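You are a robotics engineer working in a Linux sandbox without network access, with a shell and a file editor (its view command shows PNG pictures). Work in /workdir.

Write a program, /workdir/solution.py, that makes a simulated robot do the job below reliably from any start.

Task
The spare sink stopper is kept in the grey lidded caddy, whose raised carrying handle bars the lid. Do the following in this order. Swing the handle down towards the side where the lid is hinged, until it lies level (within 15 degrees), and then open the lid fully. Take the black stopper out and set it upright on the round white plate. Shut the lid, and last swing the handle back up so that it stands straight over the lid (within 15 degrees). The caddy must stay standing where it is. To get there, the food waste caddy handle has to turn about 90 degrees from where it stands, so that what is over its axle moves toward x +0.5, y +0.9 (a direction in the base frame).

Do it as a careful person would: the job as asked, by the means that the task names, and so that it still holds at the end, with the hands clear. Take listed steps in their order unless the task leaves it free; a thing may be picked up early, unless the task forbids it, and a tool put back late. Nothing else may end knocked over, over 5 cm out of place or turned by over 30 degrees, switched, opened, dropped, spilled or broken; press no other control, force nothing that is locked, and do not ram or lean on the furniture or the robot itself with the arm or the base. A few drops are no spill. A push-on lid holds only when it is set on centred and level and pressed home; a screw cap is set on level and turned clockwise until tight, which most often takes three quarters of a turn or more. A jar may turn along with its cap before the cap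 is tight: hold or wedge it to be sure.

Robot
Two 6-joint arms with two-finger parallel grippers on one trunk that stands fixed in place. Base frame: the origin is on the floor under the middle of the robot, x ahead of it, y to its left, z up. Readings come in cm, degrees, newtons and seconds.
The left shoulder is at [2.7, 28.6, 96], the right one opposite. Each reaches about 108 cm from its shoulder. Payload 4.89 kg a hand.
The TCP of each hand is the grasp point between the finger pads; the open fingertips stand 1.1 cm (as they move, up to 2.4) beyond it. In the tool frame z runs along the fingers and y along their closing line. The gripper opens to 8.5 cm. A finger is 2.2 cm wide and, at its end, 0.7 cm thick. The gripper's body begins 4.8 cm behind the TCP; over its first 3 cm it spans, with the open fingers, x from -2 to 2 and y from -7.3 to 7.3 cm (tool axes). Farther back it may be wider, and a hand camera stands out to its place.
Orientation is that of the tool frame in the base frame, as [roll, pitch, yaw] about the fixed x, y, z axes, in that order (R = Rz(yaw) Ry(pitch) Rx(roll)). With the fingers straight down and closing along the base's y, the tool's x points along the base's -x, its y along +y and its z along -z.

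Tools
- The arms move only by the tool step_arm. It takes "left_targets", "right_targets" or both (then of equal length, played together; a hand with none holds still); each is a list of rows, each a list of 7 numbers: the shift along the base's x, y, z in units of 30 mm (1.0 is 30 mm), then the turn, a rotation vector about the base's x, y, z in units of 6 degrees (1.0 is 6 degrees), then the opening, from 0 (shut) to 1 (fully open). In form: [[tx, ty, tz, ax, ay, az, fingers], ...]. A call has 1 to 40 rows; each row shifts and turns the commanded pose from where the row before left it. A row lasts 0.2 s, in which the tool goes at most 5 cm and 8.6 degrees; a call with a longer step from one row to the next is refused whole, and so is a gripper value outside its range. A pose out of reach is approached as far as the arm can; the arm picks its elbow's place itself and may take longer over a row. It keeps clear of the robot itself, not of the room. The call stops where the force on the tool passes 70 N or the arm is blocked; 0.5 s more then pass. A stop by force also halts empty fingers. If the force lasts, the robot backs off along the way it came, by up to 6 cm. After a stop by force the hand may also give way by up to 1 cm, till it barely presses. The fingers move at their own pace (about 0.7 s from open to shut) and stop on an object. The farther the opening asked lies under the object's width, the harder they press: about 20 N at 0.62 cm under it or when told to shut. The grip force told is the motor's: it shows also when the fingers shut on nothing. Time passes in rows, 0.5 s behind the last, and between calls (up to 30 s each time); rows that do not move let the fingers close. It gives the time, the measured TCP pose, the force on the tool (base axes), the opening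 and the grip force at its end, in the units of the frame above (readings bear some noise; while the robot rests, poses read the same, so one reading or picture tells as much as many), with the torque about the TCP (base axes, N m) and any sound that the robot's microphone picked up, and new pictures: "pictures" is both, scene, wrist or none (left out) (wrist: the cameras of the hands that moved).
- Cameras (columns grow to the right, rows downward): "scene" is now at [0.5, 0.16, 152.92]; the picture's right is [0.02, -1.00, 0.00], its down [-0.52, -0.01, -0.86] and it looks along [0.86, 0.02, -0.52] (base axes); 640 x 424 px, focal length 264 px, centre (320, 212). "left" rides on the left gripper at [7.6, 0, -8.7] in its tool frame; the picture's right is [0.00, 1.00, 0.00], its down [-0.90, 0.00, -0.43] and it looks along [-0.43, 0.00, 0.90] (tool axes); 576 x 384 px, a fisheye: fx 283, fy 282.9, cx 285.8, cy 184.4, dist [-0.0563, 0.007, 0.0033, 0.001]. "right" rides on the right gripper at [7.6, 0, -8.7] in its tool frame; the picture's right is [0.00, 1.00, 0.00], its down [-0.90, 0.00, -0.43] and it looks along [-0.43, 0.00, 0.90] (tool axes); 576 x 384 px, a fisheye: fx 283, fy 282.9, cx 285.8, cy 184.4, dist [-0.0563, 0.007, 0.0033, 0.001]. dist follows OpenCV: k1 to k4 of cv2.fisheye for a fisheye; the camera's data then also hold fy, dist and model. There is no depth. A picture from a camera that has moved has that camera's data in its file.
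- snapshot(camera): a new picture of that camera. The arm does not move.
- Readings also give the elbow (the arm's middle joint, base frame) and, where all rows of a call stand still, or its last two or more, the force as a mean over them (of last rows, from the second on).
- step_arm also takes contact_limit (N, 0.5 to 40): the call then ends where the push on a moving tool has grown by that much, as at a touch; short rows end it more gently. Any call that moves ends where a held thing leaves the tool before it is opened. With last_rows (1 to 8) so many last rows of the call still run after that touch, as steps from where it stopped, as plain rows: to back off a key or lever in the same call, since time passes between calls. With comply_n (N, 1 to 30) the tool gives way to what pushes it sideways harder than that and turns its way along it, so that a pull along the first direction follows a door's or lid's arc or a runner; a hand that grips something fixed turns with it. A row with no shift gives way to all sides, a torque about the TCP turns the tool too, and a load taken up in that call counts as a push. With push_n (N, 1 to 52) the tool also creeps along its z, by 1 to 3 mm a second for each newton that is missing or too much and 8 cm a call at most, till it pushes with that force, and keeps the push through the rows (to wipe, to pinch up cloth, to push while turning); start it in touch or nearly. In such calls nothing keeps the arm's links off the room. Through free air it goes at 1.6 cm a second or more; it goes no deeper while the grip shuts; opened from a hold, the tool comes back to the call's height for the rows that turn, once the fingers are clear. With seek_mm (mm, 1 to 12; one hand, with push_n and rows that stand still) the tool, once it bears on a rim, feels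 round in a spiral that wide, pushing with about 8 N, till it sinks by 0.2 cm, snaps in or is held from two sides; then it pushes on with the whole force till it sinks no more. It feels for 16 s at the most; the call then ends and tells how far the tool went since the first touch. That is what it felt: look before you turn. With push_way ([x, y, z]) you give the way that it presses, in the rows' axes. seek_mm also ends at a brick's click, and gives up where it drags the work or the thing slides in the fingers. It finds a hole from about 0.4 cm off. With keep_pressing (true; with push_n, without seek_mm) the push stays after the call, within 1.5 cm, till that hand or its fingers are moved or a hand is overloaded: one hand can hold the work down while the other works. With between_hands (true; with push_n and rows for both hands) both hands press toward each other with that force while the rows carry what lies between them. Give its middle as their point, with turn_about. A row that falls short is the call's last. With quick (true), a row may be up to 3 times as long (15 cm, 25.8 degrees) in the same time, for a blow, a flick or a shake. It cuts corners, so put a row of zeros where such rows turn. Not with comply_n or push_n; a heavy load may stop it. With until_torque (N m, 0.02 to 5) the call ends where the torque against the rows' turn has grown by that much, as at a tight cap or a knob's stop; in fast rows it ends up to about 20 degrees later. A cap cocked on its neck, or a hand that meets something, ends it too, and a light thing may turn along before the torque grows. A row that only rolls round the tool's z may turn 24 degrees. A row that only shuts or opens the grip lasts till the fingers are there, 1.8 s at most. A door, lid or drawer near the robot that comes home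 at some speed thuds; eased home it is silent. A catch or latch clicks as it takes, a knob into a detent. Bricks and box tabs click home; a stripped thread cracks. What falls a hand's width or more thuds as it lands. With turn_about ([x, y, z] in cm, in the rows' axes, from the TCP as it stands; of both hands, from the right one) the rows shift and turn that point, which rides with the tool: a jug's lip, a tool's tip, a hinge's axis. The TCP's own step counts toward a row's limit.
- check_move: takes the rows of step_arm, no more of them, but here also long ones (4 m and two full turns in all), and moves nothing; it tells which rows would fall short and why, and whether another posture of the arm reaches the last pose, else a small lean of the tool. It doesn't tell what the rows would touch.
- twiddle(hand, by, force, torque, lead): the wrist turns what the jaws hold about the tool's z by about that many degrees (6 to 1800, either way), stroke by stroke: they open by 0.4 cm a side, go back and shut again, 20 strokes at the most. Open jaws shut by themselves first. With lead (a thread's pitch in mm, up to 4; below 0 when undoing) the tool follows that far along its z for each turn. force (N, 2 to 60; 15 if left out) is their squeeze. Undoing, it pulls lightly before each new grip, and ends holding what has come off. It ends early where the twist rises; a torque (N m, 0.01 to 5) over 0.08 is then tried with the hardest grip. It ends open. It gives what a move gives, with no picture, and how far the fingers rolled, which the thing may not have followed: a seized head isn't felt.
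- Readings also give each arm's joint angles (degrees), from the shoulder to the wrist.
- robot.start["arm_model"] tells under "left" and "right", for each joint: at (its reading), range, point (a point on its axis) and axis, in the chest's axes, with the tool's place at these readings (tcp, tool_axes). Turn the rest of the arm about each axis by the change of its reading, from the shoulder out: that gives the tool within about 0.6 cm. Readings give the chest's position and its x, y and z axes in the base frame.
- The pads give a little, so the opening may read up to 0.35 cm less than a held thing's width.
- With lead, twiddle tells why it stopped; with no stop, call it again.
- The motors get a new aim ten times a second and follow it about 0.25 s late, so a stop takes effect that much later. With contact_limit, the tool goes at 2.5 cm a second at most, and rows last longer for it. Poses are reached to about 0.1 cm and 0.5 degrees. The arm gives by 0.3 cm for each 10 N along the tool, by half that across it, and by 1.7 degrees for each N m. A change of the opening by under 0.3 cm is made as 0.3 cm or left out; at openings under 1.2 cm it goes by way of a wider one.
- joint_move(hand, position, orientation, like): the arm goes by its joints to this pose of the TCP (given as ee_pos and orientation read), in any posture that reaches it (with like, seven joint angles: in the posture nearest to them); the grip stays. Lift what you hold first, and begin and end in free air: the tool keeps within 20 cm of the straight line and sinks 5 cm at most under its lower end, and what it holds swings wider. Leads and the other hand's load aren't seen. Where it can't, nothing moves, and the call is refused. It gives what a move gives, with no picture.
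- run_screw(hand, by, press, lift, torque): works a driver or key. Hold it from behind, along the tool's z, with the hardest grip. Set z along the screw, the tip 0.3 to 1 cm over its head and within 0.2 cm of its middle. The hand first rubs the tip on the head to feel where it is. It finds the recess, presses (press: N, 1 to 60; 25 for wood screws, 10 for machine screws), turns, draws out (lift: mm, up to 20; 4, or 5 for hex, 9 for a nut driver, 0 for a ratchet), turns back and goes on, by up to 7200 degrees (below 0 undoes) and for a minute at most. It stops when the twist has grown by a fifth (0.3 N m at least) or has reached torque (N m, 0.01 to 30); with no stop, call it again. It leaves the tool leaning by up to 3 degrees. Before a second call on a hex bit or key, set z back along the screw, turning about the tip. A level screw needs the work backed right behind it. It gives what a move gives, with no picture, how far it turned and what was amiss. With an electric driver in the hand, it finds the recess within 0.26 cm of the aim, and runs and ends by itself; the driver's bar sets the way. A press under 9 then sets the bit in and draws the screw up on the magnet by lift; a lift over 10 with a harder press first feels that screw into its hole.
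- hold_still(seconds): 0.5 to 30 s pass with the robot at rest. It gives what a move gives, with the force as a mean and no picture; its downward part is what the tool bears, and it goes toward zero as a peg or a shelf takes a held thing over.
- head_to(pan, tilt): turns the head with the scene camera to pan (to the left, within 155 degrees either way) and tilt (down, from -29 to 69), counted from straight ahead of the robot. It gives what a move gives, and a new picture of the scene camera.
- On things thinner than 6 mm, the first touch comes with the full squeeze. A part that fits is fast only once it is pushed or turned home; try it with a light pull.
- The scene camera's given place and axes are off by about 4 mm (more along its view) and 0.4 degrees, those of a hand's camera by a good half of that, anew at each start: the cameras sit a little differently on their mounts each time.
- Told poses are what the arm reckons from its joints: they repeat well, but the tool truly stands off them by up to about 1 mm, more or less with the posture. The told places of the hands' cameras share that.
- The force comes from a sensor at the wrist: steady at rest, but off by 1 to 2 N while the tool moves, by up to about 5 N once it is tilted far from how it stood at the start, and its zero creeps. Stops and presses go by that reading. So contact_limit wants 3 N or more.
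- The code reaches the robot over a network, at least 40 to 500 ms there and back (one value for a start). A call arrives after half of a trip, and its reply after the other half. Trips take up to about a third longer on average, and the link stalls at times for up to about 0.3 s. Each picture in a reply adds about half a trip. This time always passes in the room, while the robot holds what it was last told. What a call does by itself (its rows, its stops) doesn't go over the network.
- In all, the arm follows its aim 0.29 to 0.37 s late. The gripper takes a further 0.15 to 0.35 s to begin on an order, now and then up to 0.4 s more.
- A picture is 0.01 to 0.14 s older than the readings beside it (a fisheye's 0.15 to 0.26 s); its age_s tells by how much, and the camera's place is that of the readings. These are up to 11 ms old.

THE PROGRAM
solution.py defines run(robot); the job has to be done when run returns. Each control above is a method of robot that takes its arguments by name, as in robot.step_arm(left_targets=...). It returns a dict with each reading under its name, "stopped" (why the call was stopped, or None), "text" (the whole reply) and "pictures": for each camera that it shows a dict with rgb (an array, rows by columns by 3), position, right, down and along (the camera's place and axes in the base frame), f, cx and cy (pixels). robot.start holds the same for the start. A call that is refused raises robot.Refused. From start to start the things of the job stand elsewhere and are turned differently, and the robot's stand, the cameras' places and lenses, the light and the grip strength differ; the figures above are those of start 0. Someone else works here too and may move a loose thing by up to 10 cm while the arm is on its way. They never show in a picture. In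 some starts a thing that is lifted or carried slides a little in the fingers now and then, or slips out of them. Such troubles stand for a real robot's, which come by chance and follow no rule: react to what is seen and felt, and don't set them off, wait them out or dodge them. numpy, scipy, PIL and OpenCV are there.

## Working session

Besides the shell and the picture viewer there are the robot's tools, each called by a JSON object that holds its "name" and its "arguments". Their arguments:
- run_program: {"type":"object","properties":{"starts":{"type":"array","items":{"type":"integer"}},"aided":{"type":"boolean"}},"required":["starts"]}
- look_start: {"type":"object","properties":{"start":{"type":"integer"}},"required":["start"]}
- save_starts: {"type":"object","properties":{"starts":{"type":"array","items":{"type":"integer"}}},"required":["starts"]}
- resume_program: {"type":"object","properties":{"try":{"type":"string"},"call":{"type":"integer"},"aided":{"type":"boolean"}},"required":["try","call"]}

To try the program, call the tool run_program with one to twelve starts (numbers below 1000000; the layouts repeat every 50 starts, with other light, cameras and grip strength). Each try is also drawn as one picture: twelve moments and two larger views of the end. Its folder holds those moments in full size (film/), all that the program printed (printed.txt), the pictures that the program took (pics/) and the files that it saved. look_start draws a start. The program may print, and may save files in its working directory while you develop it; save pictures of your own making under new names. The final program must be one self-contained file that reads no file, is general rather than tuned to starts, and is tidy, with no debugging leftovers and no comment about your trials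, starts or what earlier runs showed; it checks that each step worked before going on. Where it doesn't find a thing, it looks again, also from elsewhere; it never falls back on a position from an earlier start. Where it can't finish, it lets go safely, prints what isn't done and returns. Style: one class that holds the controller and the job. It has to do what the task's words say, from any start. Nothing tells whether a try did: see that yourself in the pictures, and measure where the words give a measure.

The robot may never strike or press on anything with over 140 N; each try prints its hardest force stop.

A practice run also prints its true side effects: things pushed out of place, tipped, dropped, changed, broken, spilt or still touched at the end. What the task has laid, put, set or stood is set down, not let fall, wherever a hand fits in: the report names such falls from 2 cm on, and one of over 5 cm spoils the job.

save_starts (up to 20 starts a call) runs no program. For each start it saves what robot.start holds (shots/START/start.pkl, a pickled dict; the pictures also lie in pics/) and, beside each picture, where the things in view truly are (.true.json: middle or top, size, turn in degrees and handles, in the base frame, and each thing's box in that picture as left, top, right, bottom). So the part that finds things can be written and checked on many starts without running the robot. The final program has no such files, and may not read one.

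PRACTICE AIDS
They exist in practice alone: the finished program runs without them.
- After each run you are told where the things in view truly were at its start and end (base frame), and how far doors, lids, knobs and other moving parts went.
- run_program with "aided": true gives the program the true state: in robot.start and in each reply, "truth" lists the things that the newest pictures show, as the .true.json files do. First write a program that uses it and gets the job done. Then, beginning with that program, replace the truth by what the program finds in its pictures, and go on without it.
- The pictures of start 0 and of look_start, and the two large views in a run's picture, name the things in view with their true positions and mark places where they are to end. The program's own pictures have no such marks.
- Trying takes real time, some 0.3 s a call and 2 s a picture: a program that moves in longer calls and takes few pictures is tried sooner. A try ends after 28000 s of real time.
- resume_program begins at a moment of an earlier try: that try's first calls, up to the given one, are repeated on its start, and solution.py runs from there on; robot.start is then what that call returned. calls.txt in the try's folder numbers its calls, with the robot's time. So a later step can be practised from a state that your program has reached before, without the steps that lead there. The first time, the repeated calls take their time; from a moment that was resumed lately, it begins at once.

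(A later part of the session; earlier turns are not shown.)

```bash
cd /workdir && wc -l job.py && cat job.py
```

```text
828 job.py
"""Moves the sink stopper from the lidded caddy to the plate and closes the caddy again.

The left hand swings the handle and the lid between loosely closed fingers; the right hand
carries the stopper by its fin. Lengths are in cm and angles in degrees. The caddy's frame has
its origin on the counter under the handle's axle, x along the axle, y towards the lid's hinge
and z up.
"""
from itertools import chain
from types import SimpleNamespace

import cv2
import numpy as np
from scipy.spatial import ConvexHull
from scipy.spatial.transform import Rotation

X, Y, Z = np.eye(3)
TRIES = 5

# The robot.
HANDS = ("left", "right")
FULL_OPENING = 8.5
FINGERTIP = 2.4
RIGHT_SHOULDER = np.array([2.7, -28.6, 96.0])
CAMERA_PLACE = np.array([7.6, 0.0, -8.7])
CAMERA_AXES = np.array([[0, 1, 0], [-0.9035, 0, -0.4286], [-0.4286, 0, 0.9035]])
FINGERS_DOWN = np.diag([-1.0, 1.0, -1.0])

# The right hand's attitude is its azimuth, tilt and roll from pointing straight down.
AZIMUTHS = range(-100, 6, 5)
EASY_ATTITUDE = (-65, 8, 0)

# The part of the counter that is searched, and the way that the handle has to swing.
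COUNTER_MIDDLE = np.array([60.0, 0.0, 91.5])
COUNTER_HALF = (28, 50)
SWING = (0.5, 0.9)

# The caddy's estimate: its place, three angles, and how the left camera is off on its mount.
PLACE, YAW, HANDLE, LID, MOUNT = slice(0, 3), 3, 4, 5, slice(6, 12)
PIVOTS = {HANDLE: np.array([0, 0, 16.0]), LID: np.array([0, 9.55, 18.9])}
TRAVEL = {HANDLE: (-94, 94), LID: (0, 108)}
HANDLE_RADIUS = 12.7
RIM_HEIGHT = 18.9

# Heights over the counter: of the right fingertips, of the plate's rim, and of the stopper's ring
# when it lies flat or leans on that rim.
LOW, HALFWAY, HIGH = 10.5, 15.5, 23.5
PLATE_RIM = 1.9
STOPPER_HEIGHTS = (0.8, 2.4)

# Where a hand's camera stands and what it looks at, in the caddy's frame.
VIEWPOINTS = {
    "front": ((-10, -16, 43.5), (1, 2, 19.5)),
    "rear": ((-17, 11, 43.5), (2, -1, 19.5)),
    "side": ((-22, 4, 43.5), (0, 3, 17.5)),
    "top": ((-8, -11, 42.5), (1, 0, 19.5)),
    "wide": ((-32, -4, 42.5), (0, 4, 22.5)),
    "aside": ((8, -44, 40.5), (0, 0, 18.5)),
}

# The least scores at which a thing counts as seen.
CADDY_FOUND, CADDY_FITS = 0.25, 0.55
PLATE_FOUND, PLATE_NEARBY = 0.5, 0.36
STOPPER_FOUND, STOPPER_IN_SHADE, FIN_FOUND = 0.48, 0.35, 0.035


def turn(axis, angle):
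    axis = np.asarray(axis, float)
    return Rotation.from_rotvec(axis / np.linalg.norm(axis) * np.radians(angle)).as_matrix()


def box(xs, ys, zs):
    return np.array([(x, y, z) for x in xs for y in ys for z in zs], float)


def directions(angles):
    angles = np.radians(angles)
    return np.stack([np.cos(angles), np.sin(angles), 0 * angles], -1)


def rounded(half_x, half_y, radius, *heights):
    """Corner points of a level rounded rectangle at each of the heights."""
    arc = radius * directions(np.linspace(0, 90, 6)) + [half_x - radius, half_y - radius, 0]
    return np.vstack([arc * [x, y, 0] + z * Z for x, y, z in box((1, -1), (1, -1), heights)])


def outside_rounded(points, half_x, half_y, radius):
    """Level distance of points outside a rounded rectangle; negative within it."""
    x, y = np.abs(points[:, 0]) - half_x + radius, np.abs(points[:, 1]) - half_y + radius
    return np.hypot(np.maximum(x, 0), np.maximum(y, 0)) + np.minimum(np.maximum(x, y), 0) - radius


def grid(half_x, half_y, step, heights=(0,)):
    xs, ys = (np.arange(-round(h / step), round(h / step) + 1) * step for h in (half_x, half_y))
    return box(xs, ys, heights)


def gap(a, b):
    return float(np.linalg.norm(a[:2] - b[:2]))


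class CaddyJob:
    """The arms' controller, the vision and the job. A step that goes wrong raises RuntimeError."""

    def __init__(self, robot):
        self.robot = robot
        self.reading = robot.start
        self.opening = dict.fromkeys(HANDS, FULL_OPENING)
        self.parts = self.caddy_parts()
        self.caddy = np.zeros(12)
        self.covariance = None
        self.plate = None
        self.stopper = None
        self.attitude = EASY_ATTITUDE
        self.laid_gently = False

    # ------------------------------------------------------------------ arms

    def pose(self, hand):
        axes = Rotation.from_euler("xyz", self.reading[hand + "_orientation"], degrees=True)
        return np.array(self.reading[hand + "_ee_pos"], float), axes.as_matrix()

    def fingertip(self, hand):
        place, axes = self.pose(hand)
        return place + FINGERTIP * axes[:, 2]

    def step(self, hand, poses, opening=None, pace=3.0, **options):
        """Leads the hand through the poses at up to `pace` cm a row; tells if it was stopped."""
        if opening is not None:
            self.opening[hand] = opening
        rows = []
        place, axes = self.pose(hand)
        for next_place, next_axes in poses:
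            shift = next_place - place
            twist = Rotation.from_matrix(next_axes @ axes.T).as_rotvec(degrees=True)
            count = int(max(np.linalg.norm(shift) / pace, np.linalg.norm(twist) / 7)) + 1
            row = np.r_[shift / count / 3, twist / count / 6, self.opening[hand] / FULL_OPENING]
            rows += [row.tolist()] * count
            place, axes = next_place, next_axes
        for first in range(0, len(rows), 40):
            targets = {hand + "_targets": rows[first:first + 40]}
            self.reading = self.robot.step_arm(**targets, **options)
            if self.reading["stopped"]:
                return True
        return False

    def move(self, hand, poses, opening=None, pace=3.0, **options):
        """Like step, but the hand has to arrive, and with what it holds."""
        held = self.holding()
        stopped = self.step(hand, poses, opening, pace, **options)
        if held and not self.holding():
            self.stopper.place = self.fingertip("right")
            raise RuntimeError("the stopper slipped out of the fingers")
        if stopped:
            raise RuntimeError(f"the {hand} arm was stopped: {self.reading['stopped']}")
        if np.linalg.norm(self.pose(hand)[0] - poses[-1][0]) > 1.5:
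            raise RuntimeError(f"the {hand} arm fell short")

    def grip(self, hand, opening):
        self.opening[hand] = opening
        rows = [[0, 0, 0, 0, 0, 0, opening / FULL_OPENING]] * 5
        self.reading = self.robot.step_arm(**{hand + "_targets": rows})

    def lift_left(self, height):
        """Lifts the left hand straight up until it is `height` over the counter."""
        place, axes = self.pose("left")
        if self.height(place) < height:
            self.move("left", [(place + (height - self.height(place)) * Z, axes)])

    def holding(self):
        return self.opening["right"] == 0 and self.reading["right_grip_width"] > 0.2

    @staticmethod
    def hand_blocks(opening):
        """Convex blocks, in tool axes, that cover the gripper in a picture."""
        tip = np.interp(opening, [3, 5, 8.5], [FINGERTIP, 2.1, 1.1])
        inner = opening / 2 - 0.2
        palm = np.r_[box((-2, 2), (-3, 3), (-4.8,)), box((-4, 4), (-4.5, 4.5), (-8, -30))]
        pad = np.r_[box((-1.3, 1.3), (inner, inner + 1.2), (tip + 0.2,)),
                    box((-1.4, 1.4), (inner, inner + 2.0), (tip - 4,))]
        link = np.r_[box((-1.9, 1.9), (inner, inner + 3.4), (tip - 4,)),
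                     box((-2.1, 2.1), (0.5, 7.3), (-7,))]
        return [palm, pad, link, pad * [1, -1, 1], link * [1, -1, 1]]

    # ---------------------------------------------------------------- pictures

    def view(self, camera, picture):
        """A picture with its camera's data, grey and with the hands blanked out as NaN."""
        view = SimpleNamespace(
            eye=np.array(picture["position"], float),
            axes=np.array([picture["right"], picture["down"], picture["along"]], float),
            focal=np.array([picture["f"], picture.get("fy", picture["f"])]),
            centre=np.array([picture["cx"], picture["cy"]]),
            lens=picture["dist"] if picture.get("model") == "fisheye" else None,
            grey=cv2.GaussianBlur(np.asarray(picture["rgb"], np.float32).mean(2), (0, 0), 1.0))
        hidden = (view.grey < 12).astype(np.uint8)
        for hand in HANDS:
            place, axes = self.pose(hand)
            blocks = self.hand_blocks(self.reading[hand + "_grip_width"])
            if hand == "right" and self.holding():
                blocks.append(rounded(5, 4, 3.9, 2, 4))
            for block in blocks:
                points = block @ axes.T + place
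                ahead = (points - view.eye) @ view.axes[2] > 1
                if ahead.all() or hand == camera and ahead.any():
                    pixels = np.clip(self.project(view, points[ahead]), -3000, 3000)
                    cv2.fillConvexPoly(hidden, cv2.convexHull(pixels.astype(np.int32)), 1)
        view.grey[cv2.dilate(hidden, np.ones((7, 7), np.uint8)) > 0] = np.nan
        return view

    def look(self, camera):
        return self.view(camera, self.robot.snapshot(camera=camera)["pictures"][camera])

    def look_around(self):
        """Yields sets of views of the counter, with the head turned another way for each."""
        for pan in (0, -30, 30):
            self.reading = self.robot.head_to(pan=pan, tilt=38)
            yield [self.look(camera) for camera in ("scene", *HANDS)]

    @staticmethod
    def project(view, points):
        local = (points - view.eye) @ view.axes.T
        if view.lens is None:
            scale = 1 / np.maximum(local[..., 2], 1e-3)
        else:
            radius = np.hypot(local[..., 0], local[..., 1]) + 1e-9
            angle = np.arctan2(radius, local[..., 2])
            scale = angle * np.polyval([*view.lens[::-1], 1], angle ** 2) / radius
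        return local[..., :2] * scale[..., None] * view.focal + view.centre

    def brightness(self, view, points):
        pixels = np.clip(self.project(view, points), -9, 9999).astype(np.float32)
        grey = cv2.remap(view.grey, pixels.reshape(-1, *pixels.shape[-2:]), None, cv2.INTER_LINEAR,
                         borderMode=cv2.BORDER_CONSTANT, borderValue=np.nan)
        return grey.reshape(points.shape[:-1])

    def contrast(self, view, points, across, full):
        """How much brighter it gets across the points, as a share of `full` and capped at 1."""
        outer, inner = (self.brightness(view, points + side * across) for side in (1, -1))
        return np.clip(2 * (outer - inner) / (outer + inner) / full, -1, 1)

    @staticmethod
    def visible_mean(scores):
        """The mean over what is in view; it counts for less where much is hidden."""
        seen = np.isfinite(scores).sum(-1)
        return np.nansum(scores, -1) / np.maximum(seen, 0.6 * scores.shape[-1])

    # ------------------------------------------------------- the caddy's model

    @staticmethod
    def caddy_parts():
        """The caddy as convex solids, the walls last."""
        def solid(points, joint=None):
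            hull = ConvexHull(points)
            face, corner = np.nonzero(hull.neighbors > np.arange(len(hull.neighbors))[:, None])
            ends = np.stack([hull.simplices[face, (corner + k) % 3] for k in (1, 2)], 1)
            return SimpleNamespace(
                joint=joint, middle=points.mean(0), planes=hull.equations,
                edges=points[ends], edge_faces=np.c_[face, hull.neighbors[face, corner]])

        axle = PIVOTS[HANDLE]
        leg = rounded(0.22, 0.7, 0.2, 0, 11.2) + axle
        bar = rounded(0.22, 0.7, 0.2, -10.4, 10.4)[:, ::-1] + axle + HANDLE_RADIUS * Z
        lid = np.r_[rounded(10.97, 9.66, 4, RIM_HEIGHT, 19.7), rounded(10.57, 9.26, 3.6, 20.1)]
        tab = rounded(3.55, 1, 0.4, RIM_HEIGHT, 19.55) - 9.35 * Y
        flange = rounded(10.85, 9.58, 4.1, 17.7, RIM_HEIGHT - 0.02)
        walls = np.r_[rounded(8.3, 7.2, 3.2, 0), rounded(10.4, 9, 3.6, 17.7)]
        return [solid(lid, LID), solid(tab, LID), solid(bar, HANDLE), solid(leg + 11.8 * X, HANDLE),
                solid(leg - 11.8 * X, HANDLE), solid(flange), solid(walls)]

    @staticmethod
    def frame(caddy, joint=None):
        """Origin and axes of the caddy's body, or of its handle or lid."""
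        axes = turn(Z, caddy[YAW])
        if joint is None:
            return caddy[PLACE], axes
        swing = turn(X, -caddy[joint])
        return caddy[PLACE] + axes @ (PIVOTS[joint] - swing @ PIVOTS[joint]), axes @ swing

    def in_base(self, place, axes=np.eye(3)):
        origin, caddy_axes = self.frame(self.caddy)
        return origin + caddy_axes @ place, caddy_axes @ axes

    def in_caddy(self, points):
        origin, axes = self.frame(self.caddy)
        return (np.atleast_2d(points) - origin) @ axes

    def height(self, point):
        return point[2] - self.caddy[PLACE][2]

    @staticmethod
    def silhouette(part, eye, spacing):
        """Points along a solid's outline as seen from `eye`, and their outward normals."""
        facing = (part.planes @ np.r_[eye, 1] > 0)[part.edge_faces]
        edges = part.edges[facing[:, 0] != facing[:, 1]]
        runs = edges[:, 1] - edges[:, 0]
        lengths = np.linalg.norm(runs, axis=1)
        reached = np.cumsum(lengths)
        marks = np.arange(spacing / 2, reached[-1], spacing)
        on = np.searchsorted(reached, marks)
        points = edges[on, 1] - runs[on] * ((reached[on] - marks) / lengths[on])[:, None]
        normals = np.cross(runs[on], points - eye)
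        normals *= np.sign(np.sum(normals * (points - part.middle), 1))[:, None]
        return points, normals / np.linalg.norm(normals, axis=1, keepdims=True)

    @staticmethod
    def entry(part, eye, points):
        """Where the sight lines enter a solid: 1 is at the points, infinity is a miss."""
        rate = (points - eye) @ part.planes[:, :3].T
        crossing = -(part.planes @ np.r_[eye, 1]) / np.where(np.abs(rate) < 1e-9, 1e-9, rate)
        enter = np.where(rate < 0, crossing, 0).max(1)
        leave = np.where(rate >= 0, crossing, np.inf).min(1)
        return np.where(enter < leave, enter, np.inf)

    def outline(self, caddy, eye, spacing=0.5):
        """The edges that should show darker on their inside: points, normals and their joints.

        Seen steeply from above the walls shine as pale as the counter, and their foot is always
        lost in its shadow.
        """
        frames = [self.frame(caddy, part.joint) for part in self.parts]
        pale = self.parts[-1] if gap(eye, caddy) < 0.65 * (eye[2] - caddy[2]) else None
        pieces = []
        for part, (origin, axes) in zip(self.parts, frames):
            if part is pale:
                continue
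            points, normals = self.silhouette(part, (eye - origin) @ axes, spacing)
            shows = points[:, 2] > 2
            points, normals = points @ axes.T + origin, normals @ axes.T
            for other, (at, turned) in zip(self.parts, frames):
                if other is not part:
                    beside = points + 0.03 * normals
                    met = self.entry(other, (eye - at) @ turned, (beside - at) @ turned)
< truncated lines 335-502 >
..."A dark ring, much brighter outside and a little brighter on the dome within."""
        out = directions(np.arange(0, 360, 9))
        outer = self.contrast(view, centres + 4.6 * out, 0.4 * out, 0.4)
        inner = self.contrast(view, centres + 3.8 * out + 0.3 * Z, -0.35 * out, 0.15)
        return 0.75 * np.maximum(outer, -0.5) + 0.25 * np.maximum(inner, -0.5)

    def spot_plate(self, view, around, half, least):
        """Updates the plate's place if it is seen; tells whether it was."""
        centre = self.find_round(self.plate_score, view, around, half, 0.8, (PLATE_RIM,), least)
        if centre is not None:
            self.plate = centre
        return centre is not None

    def find_plate(self, views):
        """Searches the counter for the plate, in these views and then all round."""
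        for view in chain(views, chain.from_iterable(self.look_around())):
            if self.spot_plate(view, COUNTER_MIDDLE, COUNTER_HALF, PLATE_FOUND):
                return
        raise RuntimeError("the plate is not seen")

    def spot_stopper(self, around, half, fin=None):
        """Updates the stopper's place and its fin's direction if the right camera sees it upright.

        Its fin has to show, unless `fin` tells the direction in which it was seen just before.
        """
        view, least = self.look("right"), STOPPER_FOUND
        if self.within_caddy(around):
            around, half, least = self.caddy[PLACE], 6, STOPPER_IN_SHADE
        centre = self.find_round(
            self.stopper_score, view, around, (half, half), 0.4, STOPPER_HEIGHTS, least)
        if centre is None:
            return False
        angles = np.arange(0, 180, 3)
        along = directions(angles)[:, None, None]
        marks = np.linspace(-1.2, 1.2, 25)
        patch = along * marks[::2, None, None] + np.cross(Z, along) * marks[:, None]
        grey = np.log(self.brightness(view, centre + 1.3 * Z + patch))
        ridge = np.median(2 * grey[..., 3:-3] - grey[..., 6:] - grey[..., :-6], axis=1)
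        strength = np.nan_to_num(np.sqrt(np.mean(ridge ** 2, 1)))
        if strength.max() > FIN_FOUND:
            fin = angles[strength.argmax()]
        if fin is not None:
            self.stopper = SimpleNamespace(place=centre, fin=fin)
        return fin is not None

    # ---------------------------------------------------------- handle and lid

    def handle_pose(self, angle, back=0.0):
        """Fingers astride the near end of the crossbar, lagging so that they clear the lid."""
        lag = np.sign(angle) * np.interp(abs(angle), [0, 45, 75, 94], [0, 5, 20, 35])
        axes = turn(X, lag - angle) @ turn(Y, -30) @ FINGERS_DOWN
        bar = PIVOTS[HANDLE] + turn(X, -angle) @ [-10.4, 0, HANDLE_RADIUS]
        return self.in_base(bar - (0.8 + back) * axes[:, 2], axes)

    def lid_pose(self, angle, back=0.0, hook=0.1):
        """The lower finger's corner under the tab, and farther in once the lid clears the rim."""
        axes = turn(X, max(angle - 12, 0) / 10 - angle) @ turn(Z, -60) @ turn(X, -98)
        depth = np.interp(angle, [4.5, 7], [hook, 1.3]) - back
        corner = PIVOTS[LID] + turn(X, -angle) @ [0.5, depth - 19.35, 0]
        return self.in_base(corner - axes @ [-1.1, 1.5, FINGERTIP], axes)

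    def engage(self, pose):
        """Brings the left fingers gently to the handle or lid, looking before and after."""
        self.check_unmoved()
        self.loosen()
        self.move("left", [pose], contact_limit=10)
        self.check_unmoved()

    def swing_handle(self, goal):
        start = np.clip(self.caddy[HANDLE], -92, 92)

        def opening(angle):
            return np.interp(abs(angle), [45, 75], [4.2, 3.2])

        def waiting(angle):
            place, axes = self.handle_pose(angle, 7)
            return [(place + 8 * abs(np.sin(np.radians(angle))) * Z, axes), (place, axes)]

        self.move("left", waiting(start), opening(start))
        self.engage(self.handle_pose(start))
        self.caddy[HANDLE] = goal
        self.grip("left", 2.2)
        self.move("left", [self.handle_pose(angle) for angle in np.linspace(start, goal, 20)])
        self.grip("left", opening(goal))
        self.move("left", waiting(goal + 2)[::-1], pace=1.5)
        self.lift_left(30)

    def swing_lid(self, goal):
        """The lid rides on the lower finger, which comes and goes 2.5 degrees under it."""
        start = np.clip(self.caddy[LID], *TRAVEL[LID]) - 2.5

        def waiting(angle):
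            if angle > 45:
                return [self.lid_pose(angle, 6)]
            place, axes = self.lid_pose(angle, 5)
            return [(place + 5 * Z, axes), self.lid_pose(angle, 3)]

        arc = np.r_[np.arange(-2, 8, 0.5), np.arange(8, 104, 4), np.arange(104, 108, 1)]
        arc = arc[arc > start] if goal > start else arc[arc < start][::-1]
        self.move("left", waiting(start), 3.0)
        self.engage(self.lid_pose(start))
        self.caddy[LID] = goal
        hook = 0.1 if goal > start else -0.05
        way = [self.lid_pose(angle, hook=hook) for angle in (*arc, goal - 2.5)]
        self.move("left", way, pace=1.6)
        self.move("left", waiting(goal - 2.5)[::-1], pace=1.5)

    # ------------------------------------------------------------- the stopper

    def down_pose(self, point, height, attitude=None):
        """The right fingertips over a point. High up the wrist leans back, to stay in reach."""
        azimuth, tilt, roll = self.attitude if attitude is None else attitude
        tip = np.r_[point[:2], self.caddy[PLACE][2] + height]
        lean = np.interp(height, [LOW, HALFWAY, HIGH], [0, 5, 14])
        axes = turn(Z, azimuth + 180) @ FINGERS_DOWN @ turn(Y, tilt) @ turn(X, roll)
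        axes = turn(np.cross(Z, RIGHT_SHOULDER - tip), lean) @ axes
        return tip - FINGERTIP * axes[:, 2], axes

    def draw_up(self, top):
        """Draws the right fingertips straight up to a height, unless they are higher."""
        tip = self.fingertip("right")
        heights = [h for h in (LOW, HALFWAY, HIGH) if self.height(tip) + 1 < h <= top]
        if heights:
            self.move("right", [self.down_pose(tip, height) for height in heights], pace=2)

    def hover(self, point, height, opening):
        """Brings the empty right hand over a point, for its camera to look down."""
        self.draw_up(height)
        self.attitude = EASY_ATTITUDE
        self.move("right", [self.down_pose(point, height)], opening)

    def within_caddy(self, point):
        return outside_rounded(self.in_caddy(point), 10, 9, 3.5)[0] < 0

    def room(self, point, attitude):
        """How far the knuckles, the wrist and the camera stay from the caddy's walls at a point."""
        corners = np.r_[box((-1.9, 1.9), (-5.5, 5.5), (-4.5,)),
                        box((-1.9, 1.9), (-6.8, 6.8), (-7,)),
                        box((-5.9,), (-3, 3), (-7.9, -12.3)),
                        box((8.8,), (-1.8, 1.8), (-8,)), box((10,), (-1.8, 1.8), (-10.5,))]
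        place, axes = self.down_pose(point, 1.3, attitude)
        corners = self.in_caddy(corners @ axes.T + place)
        if self.within_caddy(point):
            flare = corners[:, 2] / 17.7
            return -outside_rounded(corners, 8 + 2.2 * flare, 7 + 1.8 * flare, 3).max()
        return outside_rounded(corners, 12.5, 11, 4).min()

    def choose_attitude(self, point, azimuth, tilts, rolls):
        """Takes the attitude that keeps the hand clear of the caddy and near the azimuth wished."""
        def cost(attitude):
            askew = (attitude[0] - azimuth + 90) % 180 - 90
            cramped = max(1.2 - self.room(point, attitude), 0)
            slanted = abs(attitude[1] - 6) / 30 + abs(attitude[2]) / 12
            return 2 * cramped + (askew / 40) ** 2 + slanted

        self.attitude = min(box(AZIMUTHS, tilts, rolls), key=cost)

    def find_stopper(self):
        """Looks where it was last known to be, then in the caddy, on the way, and on the plate."""
        caddy = self.caddy[PLACE]
        places = [caddy, (caddy + 2 * self.plate) / 3, self.plate]
        if self.stopper is not None and not self.within_caddy(self.stopper.place):
            places.insert(0, self.stopper.place)
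        for place in places:
            self.hover(place, HIGH, 4.0)
            if self.spot_stopper(place, 18):
                return
        raise RuntimeError("the stopper is not seen lying upright anywhere")

    def take_stopper(self):
        """Goes down in stages, looking each time, feels for the dome and pinches the fin."""
        self.find_stopper()
        self.loosen()
        for stage in ((HIGH, HALFWAY), (HALFWAY, LOW), (LOW, LOW), (LOW, LOW)):
            aim = self.stopper.place
            self.choose_attitude(aim, self.stopper.fin, range(-4, 17, 2), range(-12, 13, 4))
            self.move("right", [self.down_pose(aim, height) for height in stage], 3.0, pace=2)
            if not self.spot_stopper(aim, 11, self.stopper.fin):
                raise RuntimeError("the stopper is no longer seen")
            if LOW in stage and gap(aim, self.stopper.place) < 0.8:
                break
        else:
            raise RuntimeError("the hand does not get over the stopper")
        self.touch_down(self.stopper.place)
        self.grip("right", 0)
        self.laid_gently = False
        if not self.holding():
            raise RuntimeError("the fingers missed the stopper's fin")
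        self.draw_up(HIGH if self.within_caddy(aim) else LOW)

    def touch_down(self, point):
        """Lowers the right hand at a point, slowly at the end, until it bears on something."""
        if not self.step("right", [self.down_pose(point, 4.5)], contact_limit=6):
            self.step("right", [self.down_pose(point, 0.4)], pace=0.3, contact_limit=4)

    def carry_to_plate(self):
        """Brings the stopper low over the plate, wherever that is seen to be by then."""
        for _ in range(TRIES):
            aim, tip, way = self.plate, self.fingertip("right"), []
            self.choose_attitude(aim, EASY_ATTITUDE[0], self.attitude[1:2], (0,))
            if self.within_caddy(tip):
                way.append(self.down_pose(tip + (aim - tip) * min(21 / gap(aim, tip), 1), HIGH))
            self.move("right", way + [self.down_pose(aim, LOW)], pace=2)
            self.confirm_plate()
            if gap(aim, self.plate) < 1.5:
                self.move("right", [self.down_pose(self.plate, 6.5)])
                return
        raise RuntimeError("the hand does not get over the plate")

    def confirm_plate(self):
        """Looks for the plate under the right hand; from higher up and all round if need be."""
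        if not self.spot_plate(self.look("right"), self.plate, (13, 13), PLATE_NEARBY):
            self.draw_up(HIGH)
            self.find_plate([self.look("right")])

    def set_down(self):
        self.touch_down(self.fingertip("right"))
        self.laid_gently = self.holding()
        self.grip("right", 2.5)
        self.stopper.place = self.fingertip("right")

    def fetch_stopper(self):
        self.move("left", [self.in_base([-29, 10, 40.5], turn(Y, -25) @ FINGERS_DOWN)])
        self.take_stopper()
        self.carry_to_plate()
        self.set_down()

    # ----------------------------------------------------------------- checks

    def handle_at(self, angle):
        self.survey("side")
        return abs(self.caddy[HANDLE] - angle) < 8

    def lid_open(self):
        self.survey("wide")
        return self.caddy[LID] > TRAVEL[LID][1] - 3

    def lid_shut(self):
        self.survey("top")
        self.survey("side")
        return self.caddy[LID] < 2

    def stopper_on_plate(self):
        """A stopper that fell there does not count: it has to be taken and set down again."""
        if not self.laid_gently or self.within_caddy(self.stopper.place):
            return False
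        self.hover(self.plate, HALFWAY, FULL_OPENING)
        self.confirm_plate()
        return self.spot_stopper(self.plate, 12) and gap(self.stopper.place, self.plate) < 2.5

    # ---------------------------------------------------------------- the job

    def park_right(self):
        self.draw_up(HIGH)
        self.move("right", [self.viewpoint("aside")], FULL_OPENING)

    def locate(self):
        """Finds the caddy and the plate, and measures the caddy from close by."""
        views = [self.view(*item) for item in self.robot.start["pictures"].items()]
        if not any(map(self.find_caddy, chain([views], self.look_around()))):
            raise RuntimeError("the caddy is not seen")
        self.find_plate(views)
        self.park_right()
        for name in ("front", "rear", "side"):
            self.survey(name)

    def lower_handle(self):
        self.swing_handle(90)

    def open_lid(self):
        self.survey("top" if self.caddy[LID] < 45 else "wide")
        self.swing_lid(TRAVEL[LID][1])

    def shut_lid(self):
        self.park_right()
        self.survey("wide")
        self.swing_lid(0)

    def raise_handle(self):
        self.swing_handle(-2)

    def let_go(self):
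        """Sets down what is held and draws both hands back from what they are near."""
        try:
            if self.holding():
                self.set_down()
            if self.opening["right"] == 0:
                self.grip("right", 2.5)
            self.draw_up(HIGH)
            if self.opening["left"] < FULL_OPENING:
                self.grip("left", max(self.opening["left"], 3.0))
                place, axes = self.pose("left")
                self.move("left", [(place - 6 * axes[:, 2], axes)], pace=1.5)
                self.lift_left(33)
        except (RuntimeError, self.robot.Refused) as trouble:
            print("Could not draw back:", trouble)

    def achieve(self, action, check):
        """Tries a step until its check bears it out."""
        for _ in range(TRIES):
            try:
                action()
            except (RuntimeError, self.robot.Refused) as trouble:
                print("Setback:", trouble)
                self.let_go()
            if check():
                return
        raise RuntimeError(f"it did not work in {TRIES} tries")

    def run(self):
        steps = [
            ("swing the handle down", self.lower_handle, lambda: self.handle_at(90)),
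            ("open the lid", self.open_lid, self.lid_open),
            ("set the stopper on the plate", self.fetch_stopper, self.stopper_on_plate),
            ("shut the lid", self.shut_lid, self.lid_shut),
            ("swing the handle up", self.raise_handle, lambda: self.handle_at(0)),
        ]
        try:
            self.locate()
            while steps:
                self.achieve(*steps[0][1:])
                print("Done:", steps.pop(0)[0])
        except (RuntimeError, self.robot.Refused) as trouble:
            self.let_go()
            print(f"Giving up, as {trouble}. Not done:", "; ".join(step[0] for step in steps))


def run(robot):
    CaddyJob(robot).run()
```

```bash
cd /workdir && cat dev.py faults.py mk.py; ls runs | tail -30
```

```text
np.set_printoptions(suppress=True,linewidth=200,precision=2)
class Tap:
    def __init__(s,robot,log): s.r=robot; s.log=log; s.start=robot.start; s.Refused=robot.Refused; s.truth={}; s.note(robot.start); s.n=0
    def note(s,rep):
        t=rep.get('truth')
        if t:
            if isinstance(t,dict): t=t.get('things',t)
            for x in t: s.truth[x['name']]=x
    def __getattr__(s,name):
        f=getattr(s.r,name)
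        def g(**kw):
            rep=f(**kw); s.note(rep); s.n+=1
            if name=='step_arm':
                h='left' if 'left_targets' in kw else 'right'
                snd=[l for l in rep['text'].split('\n') if 'heard' in l.lower()]
                s.log(f"#{s.n} t={rep['t']} {h} n={len(kw[h+'_targets'])} p={rep[h+'_ee_pos']} F={rep[h+'_contact_force']} w={rep[h+'_grip_width']}/{rep[h+'_finger_force']} q={[round(q) for q in rep[h+'_joint angles']]}",'STOP '+str(rep['stopped']) if rep['stopped'] else '',snd or '')
                if snd: print(f"#{s.n}",snd)
            return rep
        return g
class Dev(CaddyJob):
    def __init__(s,robot):
        s.f=open('log.txt','w'); super().__init__(Tap(robot,s.log))
    def log(s,*a): print(*a,file=s.f,flush=True)
    def fit(s,*a):
        r=super().fit(*a); s.shares.append(round(float(r.share),2)); return r
    def track(s):
        s.shares=[]; ok=super().track(); T=s.robot.truth; e=''
        if 'food waste caddy handle' in T:
            h=T['food waste caddy handle']; e=f"err {(s.caddy[:3]+[0,0,16]-h['pivot'])@turn(Z,-30)} true {h['now']} {T['food waste caddy lid']['now']} {h['pivot']}"
        s.log('  track',ok,s.shares,s.caddy[:6],e); return ok
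    def search_place(s,caddy,views,shifts,step,yaws):
        r=super().search_place(caddy,views,shifts,step,yaws)
        if len(views)>1: s.log('  place',r[0][:4],round(r[1],2))
        return r
    def find_round(s,score,views,around,half,step,height,least):
        c=super().find_round(score,views,around,half,step,height,-9)
        sc=round(float(s.visible_mean(score(views,c[None,None]))[0]),2)
        t=s.robot.truth.get('side plate' if 'plate' in score.__name__ else 'sink stopper',{})
        s.log('  round',score.__name__,c,sc,t.get('centre'),t.get('yaw'),t.get('tilt'))
        return c if sc>least else None
    def spot_stopper(s,*a):
        ok=super().spot_stopper(*a); s.log('  stopper',ok,s.stopper); return ok
    def choose_attitude(s,point,*a):
        super().choose_attitude(point,*a); s.log('  attitude',s.attitude,round(s.room(point,s.attitude),2))
import builtins
def print(*a,**k):
    if a and a[0]=='Done:': return
    builtins.print(*a,**k)
def run(robot):
    Dev(robot).run()

class Faulty(Dev):
    def __init__(s,robot):
        super().__init__(robot); s.fault=FAULTS.get(tuple(robot.start['left_ee_pos']),''); s.armed=True; s.ncarry=0
        print('fault',s.fault)
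    def fire(s,name):
        if s.armed and s.fault==name:
            s.armed=False; s.log('FAULT',name); return True
    def drop(s):
        s.robot.step_arm(right_targets=[[0,0,0,0,0,0,0.2]]*4)
        s.reading=s.robot.step_arm(right_targets=[[0,0,0,0,0,0,0]]*4)
    def carry(s,poses,*A,**K):
        s.ncarry+=1
        if not s.armed: return super().move('right',poses,*A,**K)
        if s.ncarry==1 and s.fire('drop_low'):
            s.step('right',poses[:1],pace=2); s.drop(); poses=poses[1:]
        if s.ncarry==1 and s.fire('drop_high'):
            s.step('right',poses,pace=2); s.drop(); poses=poses[-1:]
        if s.ncarry==2:
            p,R=s.pose('right')
            if s.fire('drop_way'):
                s.step('right',poses[:1],pace=2); s.drop(); poses=poses[1:]
            for nm,fr in (('drop_rim',0.45),('drop_inner',0.2),('drop_outer',0.65)):
                if s.fire(nm):
                    s.step('right',[(p+(poses[0][0]-p)*fr,R)],pace=2); s.drop()
            if s.fire('drop_edge'):
                a,b=poses[0][0],poses[1][0]; f=max(0,1-9/gap(a,b))
                s.step('right',[poses[0],(a+(b-a)*f,poses[1][1])],pace=2); s.drop(); poses=poses[1:]
            if s.fire('drop_plate'):
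                s.step('right',poses,pace=2); s.drop(); poses=poses[1:]
        if not s.armed: s.reading=dict(s.reading,right_grip_width=0.4)
        super().move('right',poses,*A,**K)
    def touch_down(s,point):
        if not s.holding():
            for nm,o in (('miss_a',(3,0,0)),('miss_b',(-1,-3,0))):
                if s.fire(nm): point=point+o
        elif s.fire('set_off'):
            point=point+(4,3,0)
        elif s.fire('set_far'):
            point=point+(3,-7,0)
        super().touch_down(point)
    def engage(s,pose):
        if s.caddy[HANDLE]>45 and s.caddy[LID]<45 and s.fire('late'):
            s.move('left',[pose],contact_limit=10); s.caddy[:3]+=[2,2,0]; s.check_unmoved()
        super().engage(pose)
    def take_stopper(s):
        if s.fire('plate+'): s.plate=s.plate+[7,7,0]
        if s.fire('plate-'): s.plate=s.plate+[-7,-7,0]
        if s.fire('plate_far'): s.plate=s.plate+[16,-6,0]
        super().take_stopper()
    def swing_handle(s,goal):
        if s.fire('caddy'): s.caddy[:3]+=[-5,4,0]
        super().swing_handle(goal)
    def swing_lid(s,goal):
        if s.fire('caddy_lid'): s.caddy[:3]+=[-3,-3,0]
        super().swing_lid(goal)
    def move(s,hand,poses,*a,**k):
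        if hand=='right' and s.holding(): return s.carry(poses,*a,**k)
        if hand=='left' and len(poses)==20 and s.fire('handle_half'):
            super().move(hand,poses[:11],*a,**k); raise RuntimeError('injected')
        if hand=='left' and len(poses)>30 and s.fire('lid_half'):
            super().move(hand,poses[:42],*a,**k); raise RuntimeError('injected')
        if hand=='left' and len(poses)>30 and s.fire('lid_low'):
            super().move(hand,poses[:24],*a,**k); raise RuntimeError('injected')
        super().move(hand,poses,*a,**k)
    def find_caddy(s,views):
        if s.fault=='blind' and s.armed:
            s.armed=False; return False
        return super().find_caddy(views)
    def find_plate(s,views):
        if s.fault=='blind':
            for v in views: v.grey=v.grey*0+100
        super().find_plate(views)
def run(robot):
    Faulty(robot).run()
import sys,pickle
F={}
for a in sys.argv[1:]:
    s,n=a.split(':'); F[tuple(pickle.load(open(f'shots/{s}/start.pkl','rb'))['left_ee_pos'])]=n
open('solution.py','w').write(open('job.py').read()+open('dev.py').read()+f'\nFAULTS={F!r}\n'+open('faults.py').read())
013_start14
013_start15
013_start22
013_start25
013_start28
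013_start3
013_start4
013_start5
014_start1
014_start10
014_start12
014_start17
014_start20
014_start22
014_start25
014_start28
014_start3
014_start6
015_start12
015_start13
015_start20
015_start21
015_start50
015_start52
015_start54
015_start55
015_start57
015_start58
015_start6
015_start9
```

```bash
cd /workdir && sed -n 333,505p job.py
```

```text
                    stands_out = other is pale or part.joint == HANDLE != other.joint
                    shows &= met > 1 if stands_out else np.isinf(met)
            pieces.append((points[shows], normals[shows], np.full(shows.sum(), part.joint or YAW)))
        return [np.concatenate(column) for column in zip(*pieces)]

    # -------------------------------------------------------- finding the caddy

    @staticmethod
    def remounted(view, caddy):
        """The left camera's view, corrected for how the camera sits on its mount."""
        shift, twist = caddy[MOUNT].reshape(2, 3) @ view.axes
        axes = view.axes @ Rotation.from_rotvec(twist, degrees=True).as_matrix().T
        return SimpleNamespace(**{**vars(view), "eye": view.eye + shift, "axes": axes})

    def search_place(self, caddy, views, shifts, step, yaws):
        """The best of the shifted and turned caddies, and its score."""
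        best, best_score = caddy, -np.inf
        for yaw in yaws:
            guess = caddy.copy()
            guess[YAW] += yaw
            scores = 0
            for view in views:
                points, normals, _ = self.outline(guess, view.eye, 1.5)
                found = self.contrast(view, points + shifts[:, None], 0.65 * step * normals, 0.25)
                scores = scores + np.nan_to_num(np.maximum(found, -0.5)).mean(1) / len(views)
            if scores.max() > best_score:
                guess[PLACE] += shifts[scores.argmax()]
                best, best_score = guess, scores.max()
        return best, best_score

    def search_angle(self, caddy, view, joint):
        """The caddy with the handle or lid at the angle that the view bears out best."""
        def score(guess):
            points, normals, _ = self.outline(guess, view.eye, 1.0)
            return np.nansum(np.maximum(self.contrast(view, points, 0.3 * normals, 0.25), 0) - 0.25)

        low, high = TRAVEL[joint]
        guesses = np.tile(caddy, ((high - low) // 2 + 1, 1))
        guesses[:, joint] = range(low, high + 1, 2)
        return max(guesses, key=score)

    def edge_offsets(self, view, points, normals, reach):
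        """For each point the way to the nearest clear edge in pixels, and that edge's strength."""
        pixel = np.linalg.norm(points - view.eye, axis=1) / view.focal[0]
        offsets = np.arange(-reach - 1.5, reach + 1.6, 0.5)
        grey = self.brightness(
            view, points[:, None] + normals[:, None] * np.outer(pixel, offsets)[..., None])
        slope = grey[:, 4:] - grey[:, :-4]
        seen = np.isfinite(slope[:, slope.shape[1] // 2])
        strength = np.nan_to_num(2 * slope / (grey[:, 4:] + grey[:, :-4]))[:, 1:-1]
        slope, offsets = np.nan_to_num(slope), offsets[3:-3]
        before, here, after = slope[:, :-2], slope[:, 1:-1], slope[:, 2:]
        strength *= (here >= before) & (here > after)
        merit = np.minimum(strength, 0.15 + 0.2 * strength) * (1 - 0.5 * (offsets / reach) ** 2)
        bend = np.minimum(before - 2 * here + after, -1e-6)
        peak = offsets + np.clip((before - after) / bend, -1, 1) / 4
        best = np.arange(len(points)), merit.argmax(1)
        return peak[best], np.where(seen, strength[best], np.nan), pixel

    def fit(self, caddy, picture, slack):
        """Draws a guess of the caddy onto the picture's edges, as an iterated Kalman update.

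        `slack` is how far the caddy may have slid unnoticed since the last picture.
        """
        drift = np.array([slack, slack, 0.02, 3 * slack, 20, 20] + [0] * 6)
        prior = np.linalg.inv(self.covariance + np.diag(drift ** 2))
        for reach in (8, 8, 6, 6, 5, 4, 4, 3, 3, 3):
            view = self.remounted(picture, caddy)
            points, normals, joints = self.outline(caddy, view.eye)
            offsets, strengths, pixel = self.edge_offsets(view, points, normals, reach)
            origin, axes = self.frame(caddy)

            def moment(about):
                return np.radians(np.cross(points - about, normals))

            swings = [(joints == joint) * (moment(origin + axes @ pivot) @ -axes[:, 0])
                      for joint, pivot in PIVOTS.items()]
            slopes = np.column_stack([normals, moment(origin) @ Z, *swings, -normals @ view.axes.T,
                                      -moment(view.eye) @ view.axes.T]) / pixel[:, None]
            weights = np.clip((np.nan_to_num(strengths) - 0.03) / 0.07, 0, 1) / 6
            weights /= (1 + (offsets / (0.3 * reach)) ** 2) ** 2
            information = prior + slopes.T @ (slopes * weights[:, None])
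            pull = slopes.T @ (weights * offsets) + prior @ (self.caddy - caddy)
            caddy = caddy + np.linalg.solve(information, pull)
        matched = np.sum((np.abs(offsets) < 1.5) & (strengths > 0.04))
        return SimpleNamespace(caddy=caddy, covariance=np.linalg.inv(information),
                               share=matched / max(np.isfinite(strengths).sum(), 100))

    def track(self):
        """Updates the estimate from the left camera; tells whether the caddy was recognised."""
        picture = self.look("left")
        view = self.remounted(picture, self.caddy)
        near, far = (2.4, 0.4, range(-6, 7, 2), 0.04), (12, 0.8, range(-24, 25, 4), 5)
        for half, step, yaws, slack in (near, far):
            guess, _ = self.search_place(self.caddy, [view], grid(half, half, step), step, yaws)
            best = self.fit(guess, picture, slack)
            for joint in (LID, HANDLE):
                other = self.fit(self.search_angle(best.caddy, view, joint), picture, slack)
                best = max(best, other, key=lambda fit: fit.share)
            if best.share > CADDY_FITS:
                self.caddy, self.covariance = best.caddy, best.covariance
                return True
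        return False

    def loosen(self):
        """Notes that the caddy may have been nudged."""
        self.covariance[[0, 1, YAW], [0, 1, YAW]] += 1, 1, 9

    def check_unmoved(self):
        """Looks from afar whether the caddy still stands where it was measured."""
        views = [self.look("scene"), self.look("right")]
        _, here = self.search_place(self.caddy, views, grid(1.2, 1.2, 0.6), 0.8, (0,))
        moved, there = self.search_place(
            self.caddy, views, grid(12, 12, 0.8), 0.8, range(-12, 13, 6))
        if there > max(here + 0.1, CADDY_FOUND) and gap(moved, self.caddy) > 1.5:
            self.caddy = moved
            self.loosen()
            raise RuntimeError("the caddy has been moved")

    def viewpoint(self, name):
        """The tool's pose that puts its camera at a viewpoint, with the fingers over the camera."""
        eye, target = np.array(VIEWPOINTS[name], float)
        along = (target - eye) / np.linalg.norm(target - eye)
        right = np.cross(Z, along) / np.linalg.norm(np.cross(Z, along))
        axes = np.c_[right, np.cross(along, right), along] @ CAMERA_AXES
        return self.in_base(eye - axes @ CAMERA_PLACE, axes)

    def survey(self, first):
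        """Measures the caddy, its handle and its lid; from other viewpoints too if need be."""
        for name in dict.fromkeys((first, "side", "wide", "top")):
            self.move("left", [self.viewpoint(name)], FULL_OPENING)
            if self.track():
                return
        raise RuntimeError("the caddy is not recognised")

    def find_caddy(self, views):
        """Searches the counter for the shut caddy; tells whether it was found."""
        guess = np.zeros(12)
        guess[PLACE] = COUNTER_MIDDLE
        guess[YAW] = np.degrees(np.arctan2(SWING[1], SWING[0])) - 90
        counter = grid(*COUNTER_HALF, 1.2)
        guess, _ = self.search_place(guess, views, counter, 1.2, range(-60, 61, 10))
        self.caddy, score = self.search_place(guess, views, grid(2, 2, 0.7), 0.7, range(-9, 10, 3))
        self.covariance = np.diag(np.array([2, 2, 0.3, 5, 5, 5] + [0.25] * 6) ** 2)
        return score > CADDY_FOUND

    # ------------------------------------------- finding the plate and the stopper

    def find_round(self, score, view, around, half, step, heights, least):
        """The centre of the best round thing near a point, or None if it scores too little."""
        centre = np.r_[around[:2], self.caddy[PLACE][2]]
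        for shifts in (grid(*half, step, heights), grid(step, step, step / 4)):
            centres = centre + shifts
            scores = self.visible_mean(score(view, centres[:, None]))
            centre = centres[scores.argmax()]
        return centre if scores.max() > least else None

    def plate_score(self, view, centres):
        """A faint, clean edge all round the rim, with nothing busy inside."""
        out = directions(np.arange(0, 360, 7.5))
        along = np.cross(Z, out)
        edge = self.contrast(view, centres + 9.9 * out, -0.5 * out, 0.06)
        ragged = np.abs(self.contrast(view, centres + 9.9 * out, 0.5 * along, 0.12))
        busy = np.abs(self.contrast(view, centres + 7.4 * out, out + along, 0.4))
        return np.maximum(edge, -0.4 * edge) - ragged - np.nan_to_num(busy)

    def stopper_score(self, view, centres):
        """A dark ring, much brighter outside and a little brighter on the dome within."""
        out = directions(np.arange(0, 360, 9))
        outer = self.contrast(view, centres + 4.6 * out, 0.4 * out, 0.4)
        inner = self.contrast(view, centres + 3.8 * out + 0.3 * Z, -0.35 * out, 0.15)
        return 0.75 * np.maximum(outer, -0.5) + 0.25 * np.maximum(inner, -0.5)
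```

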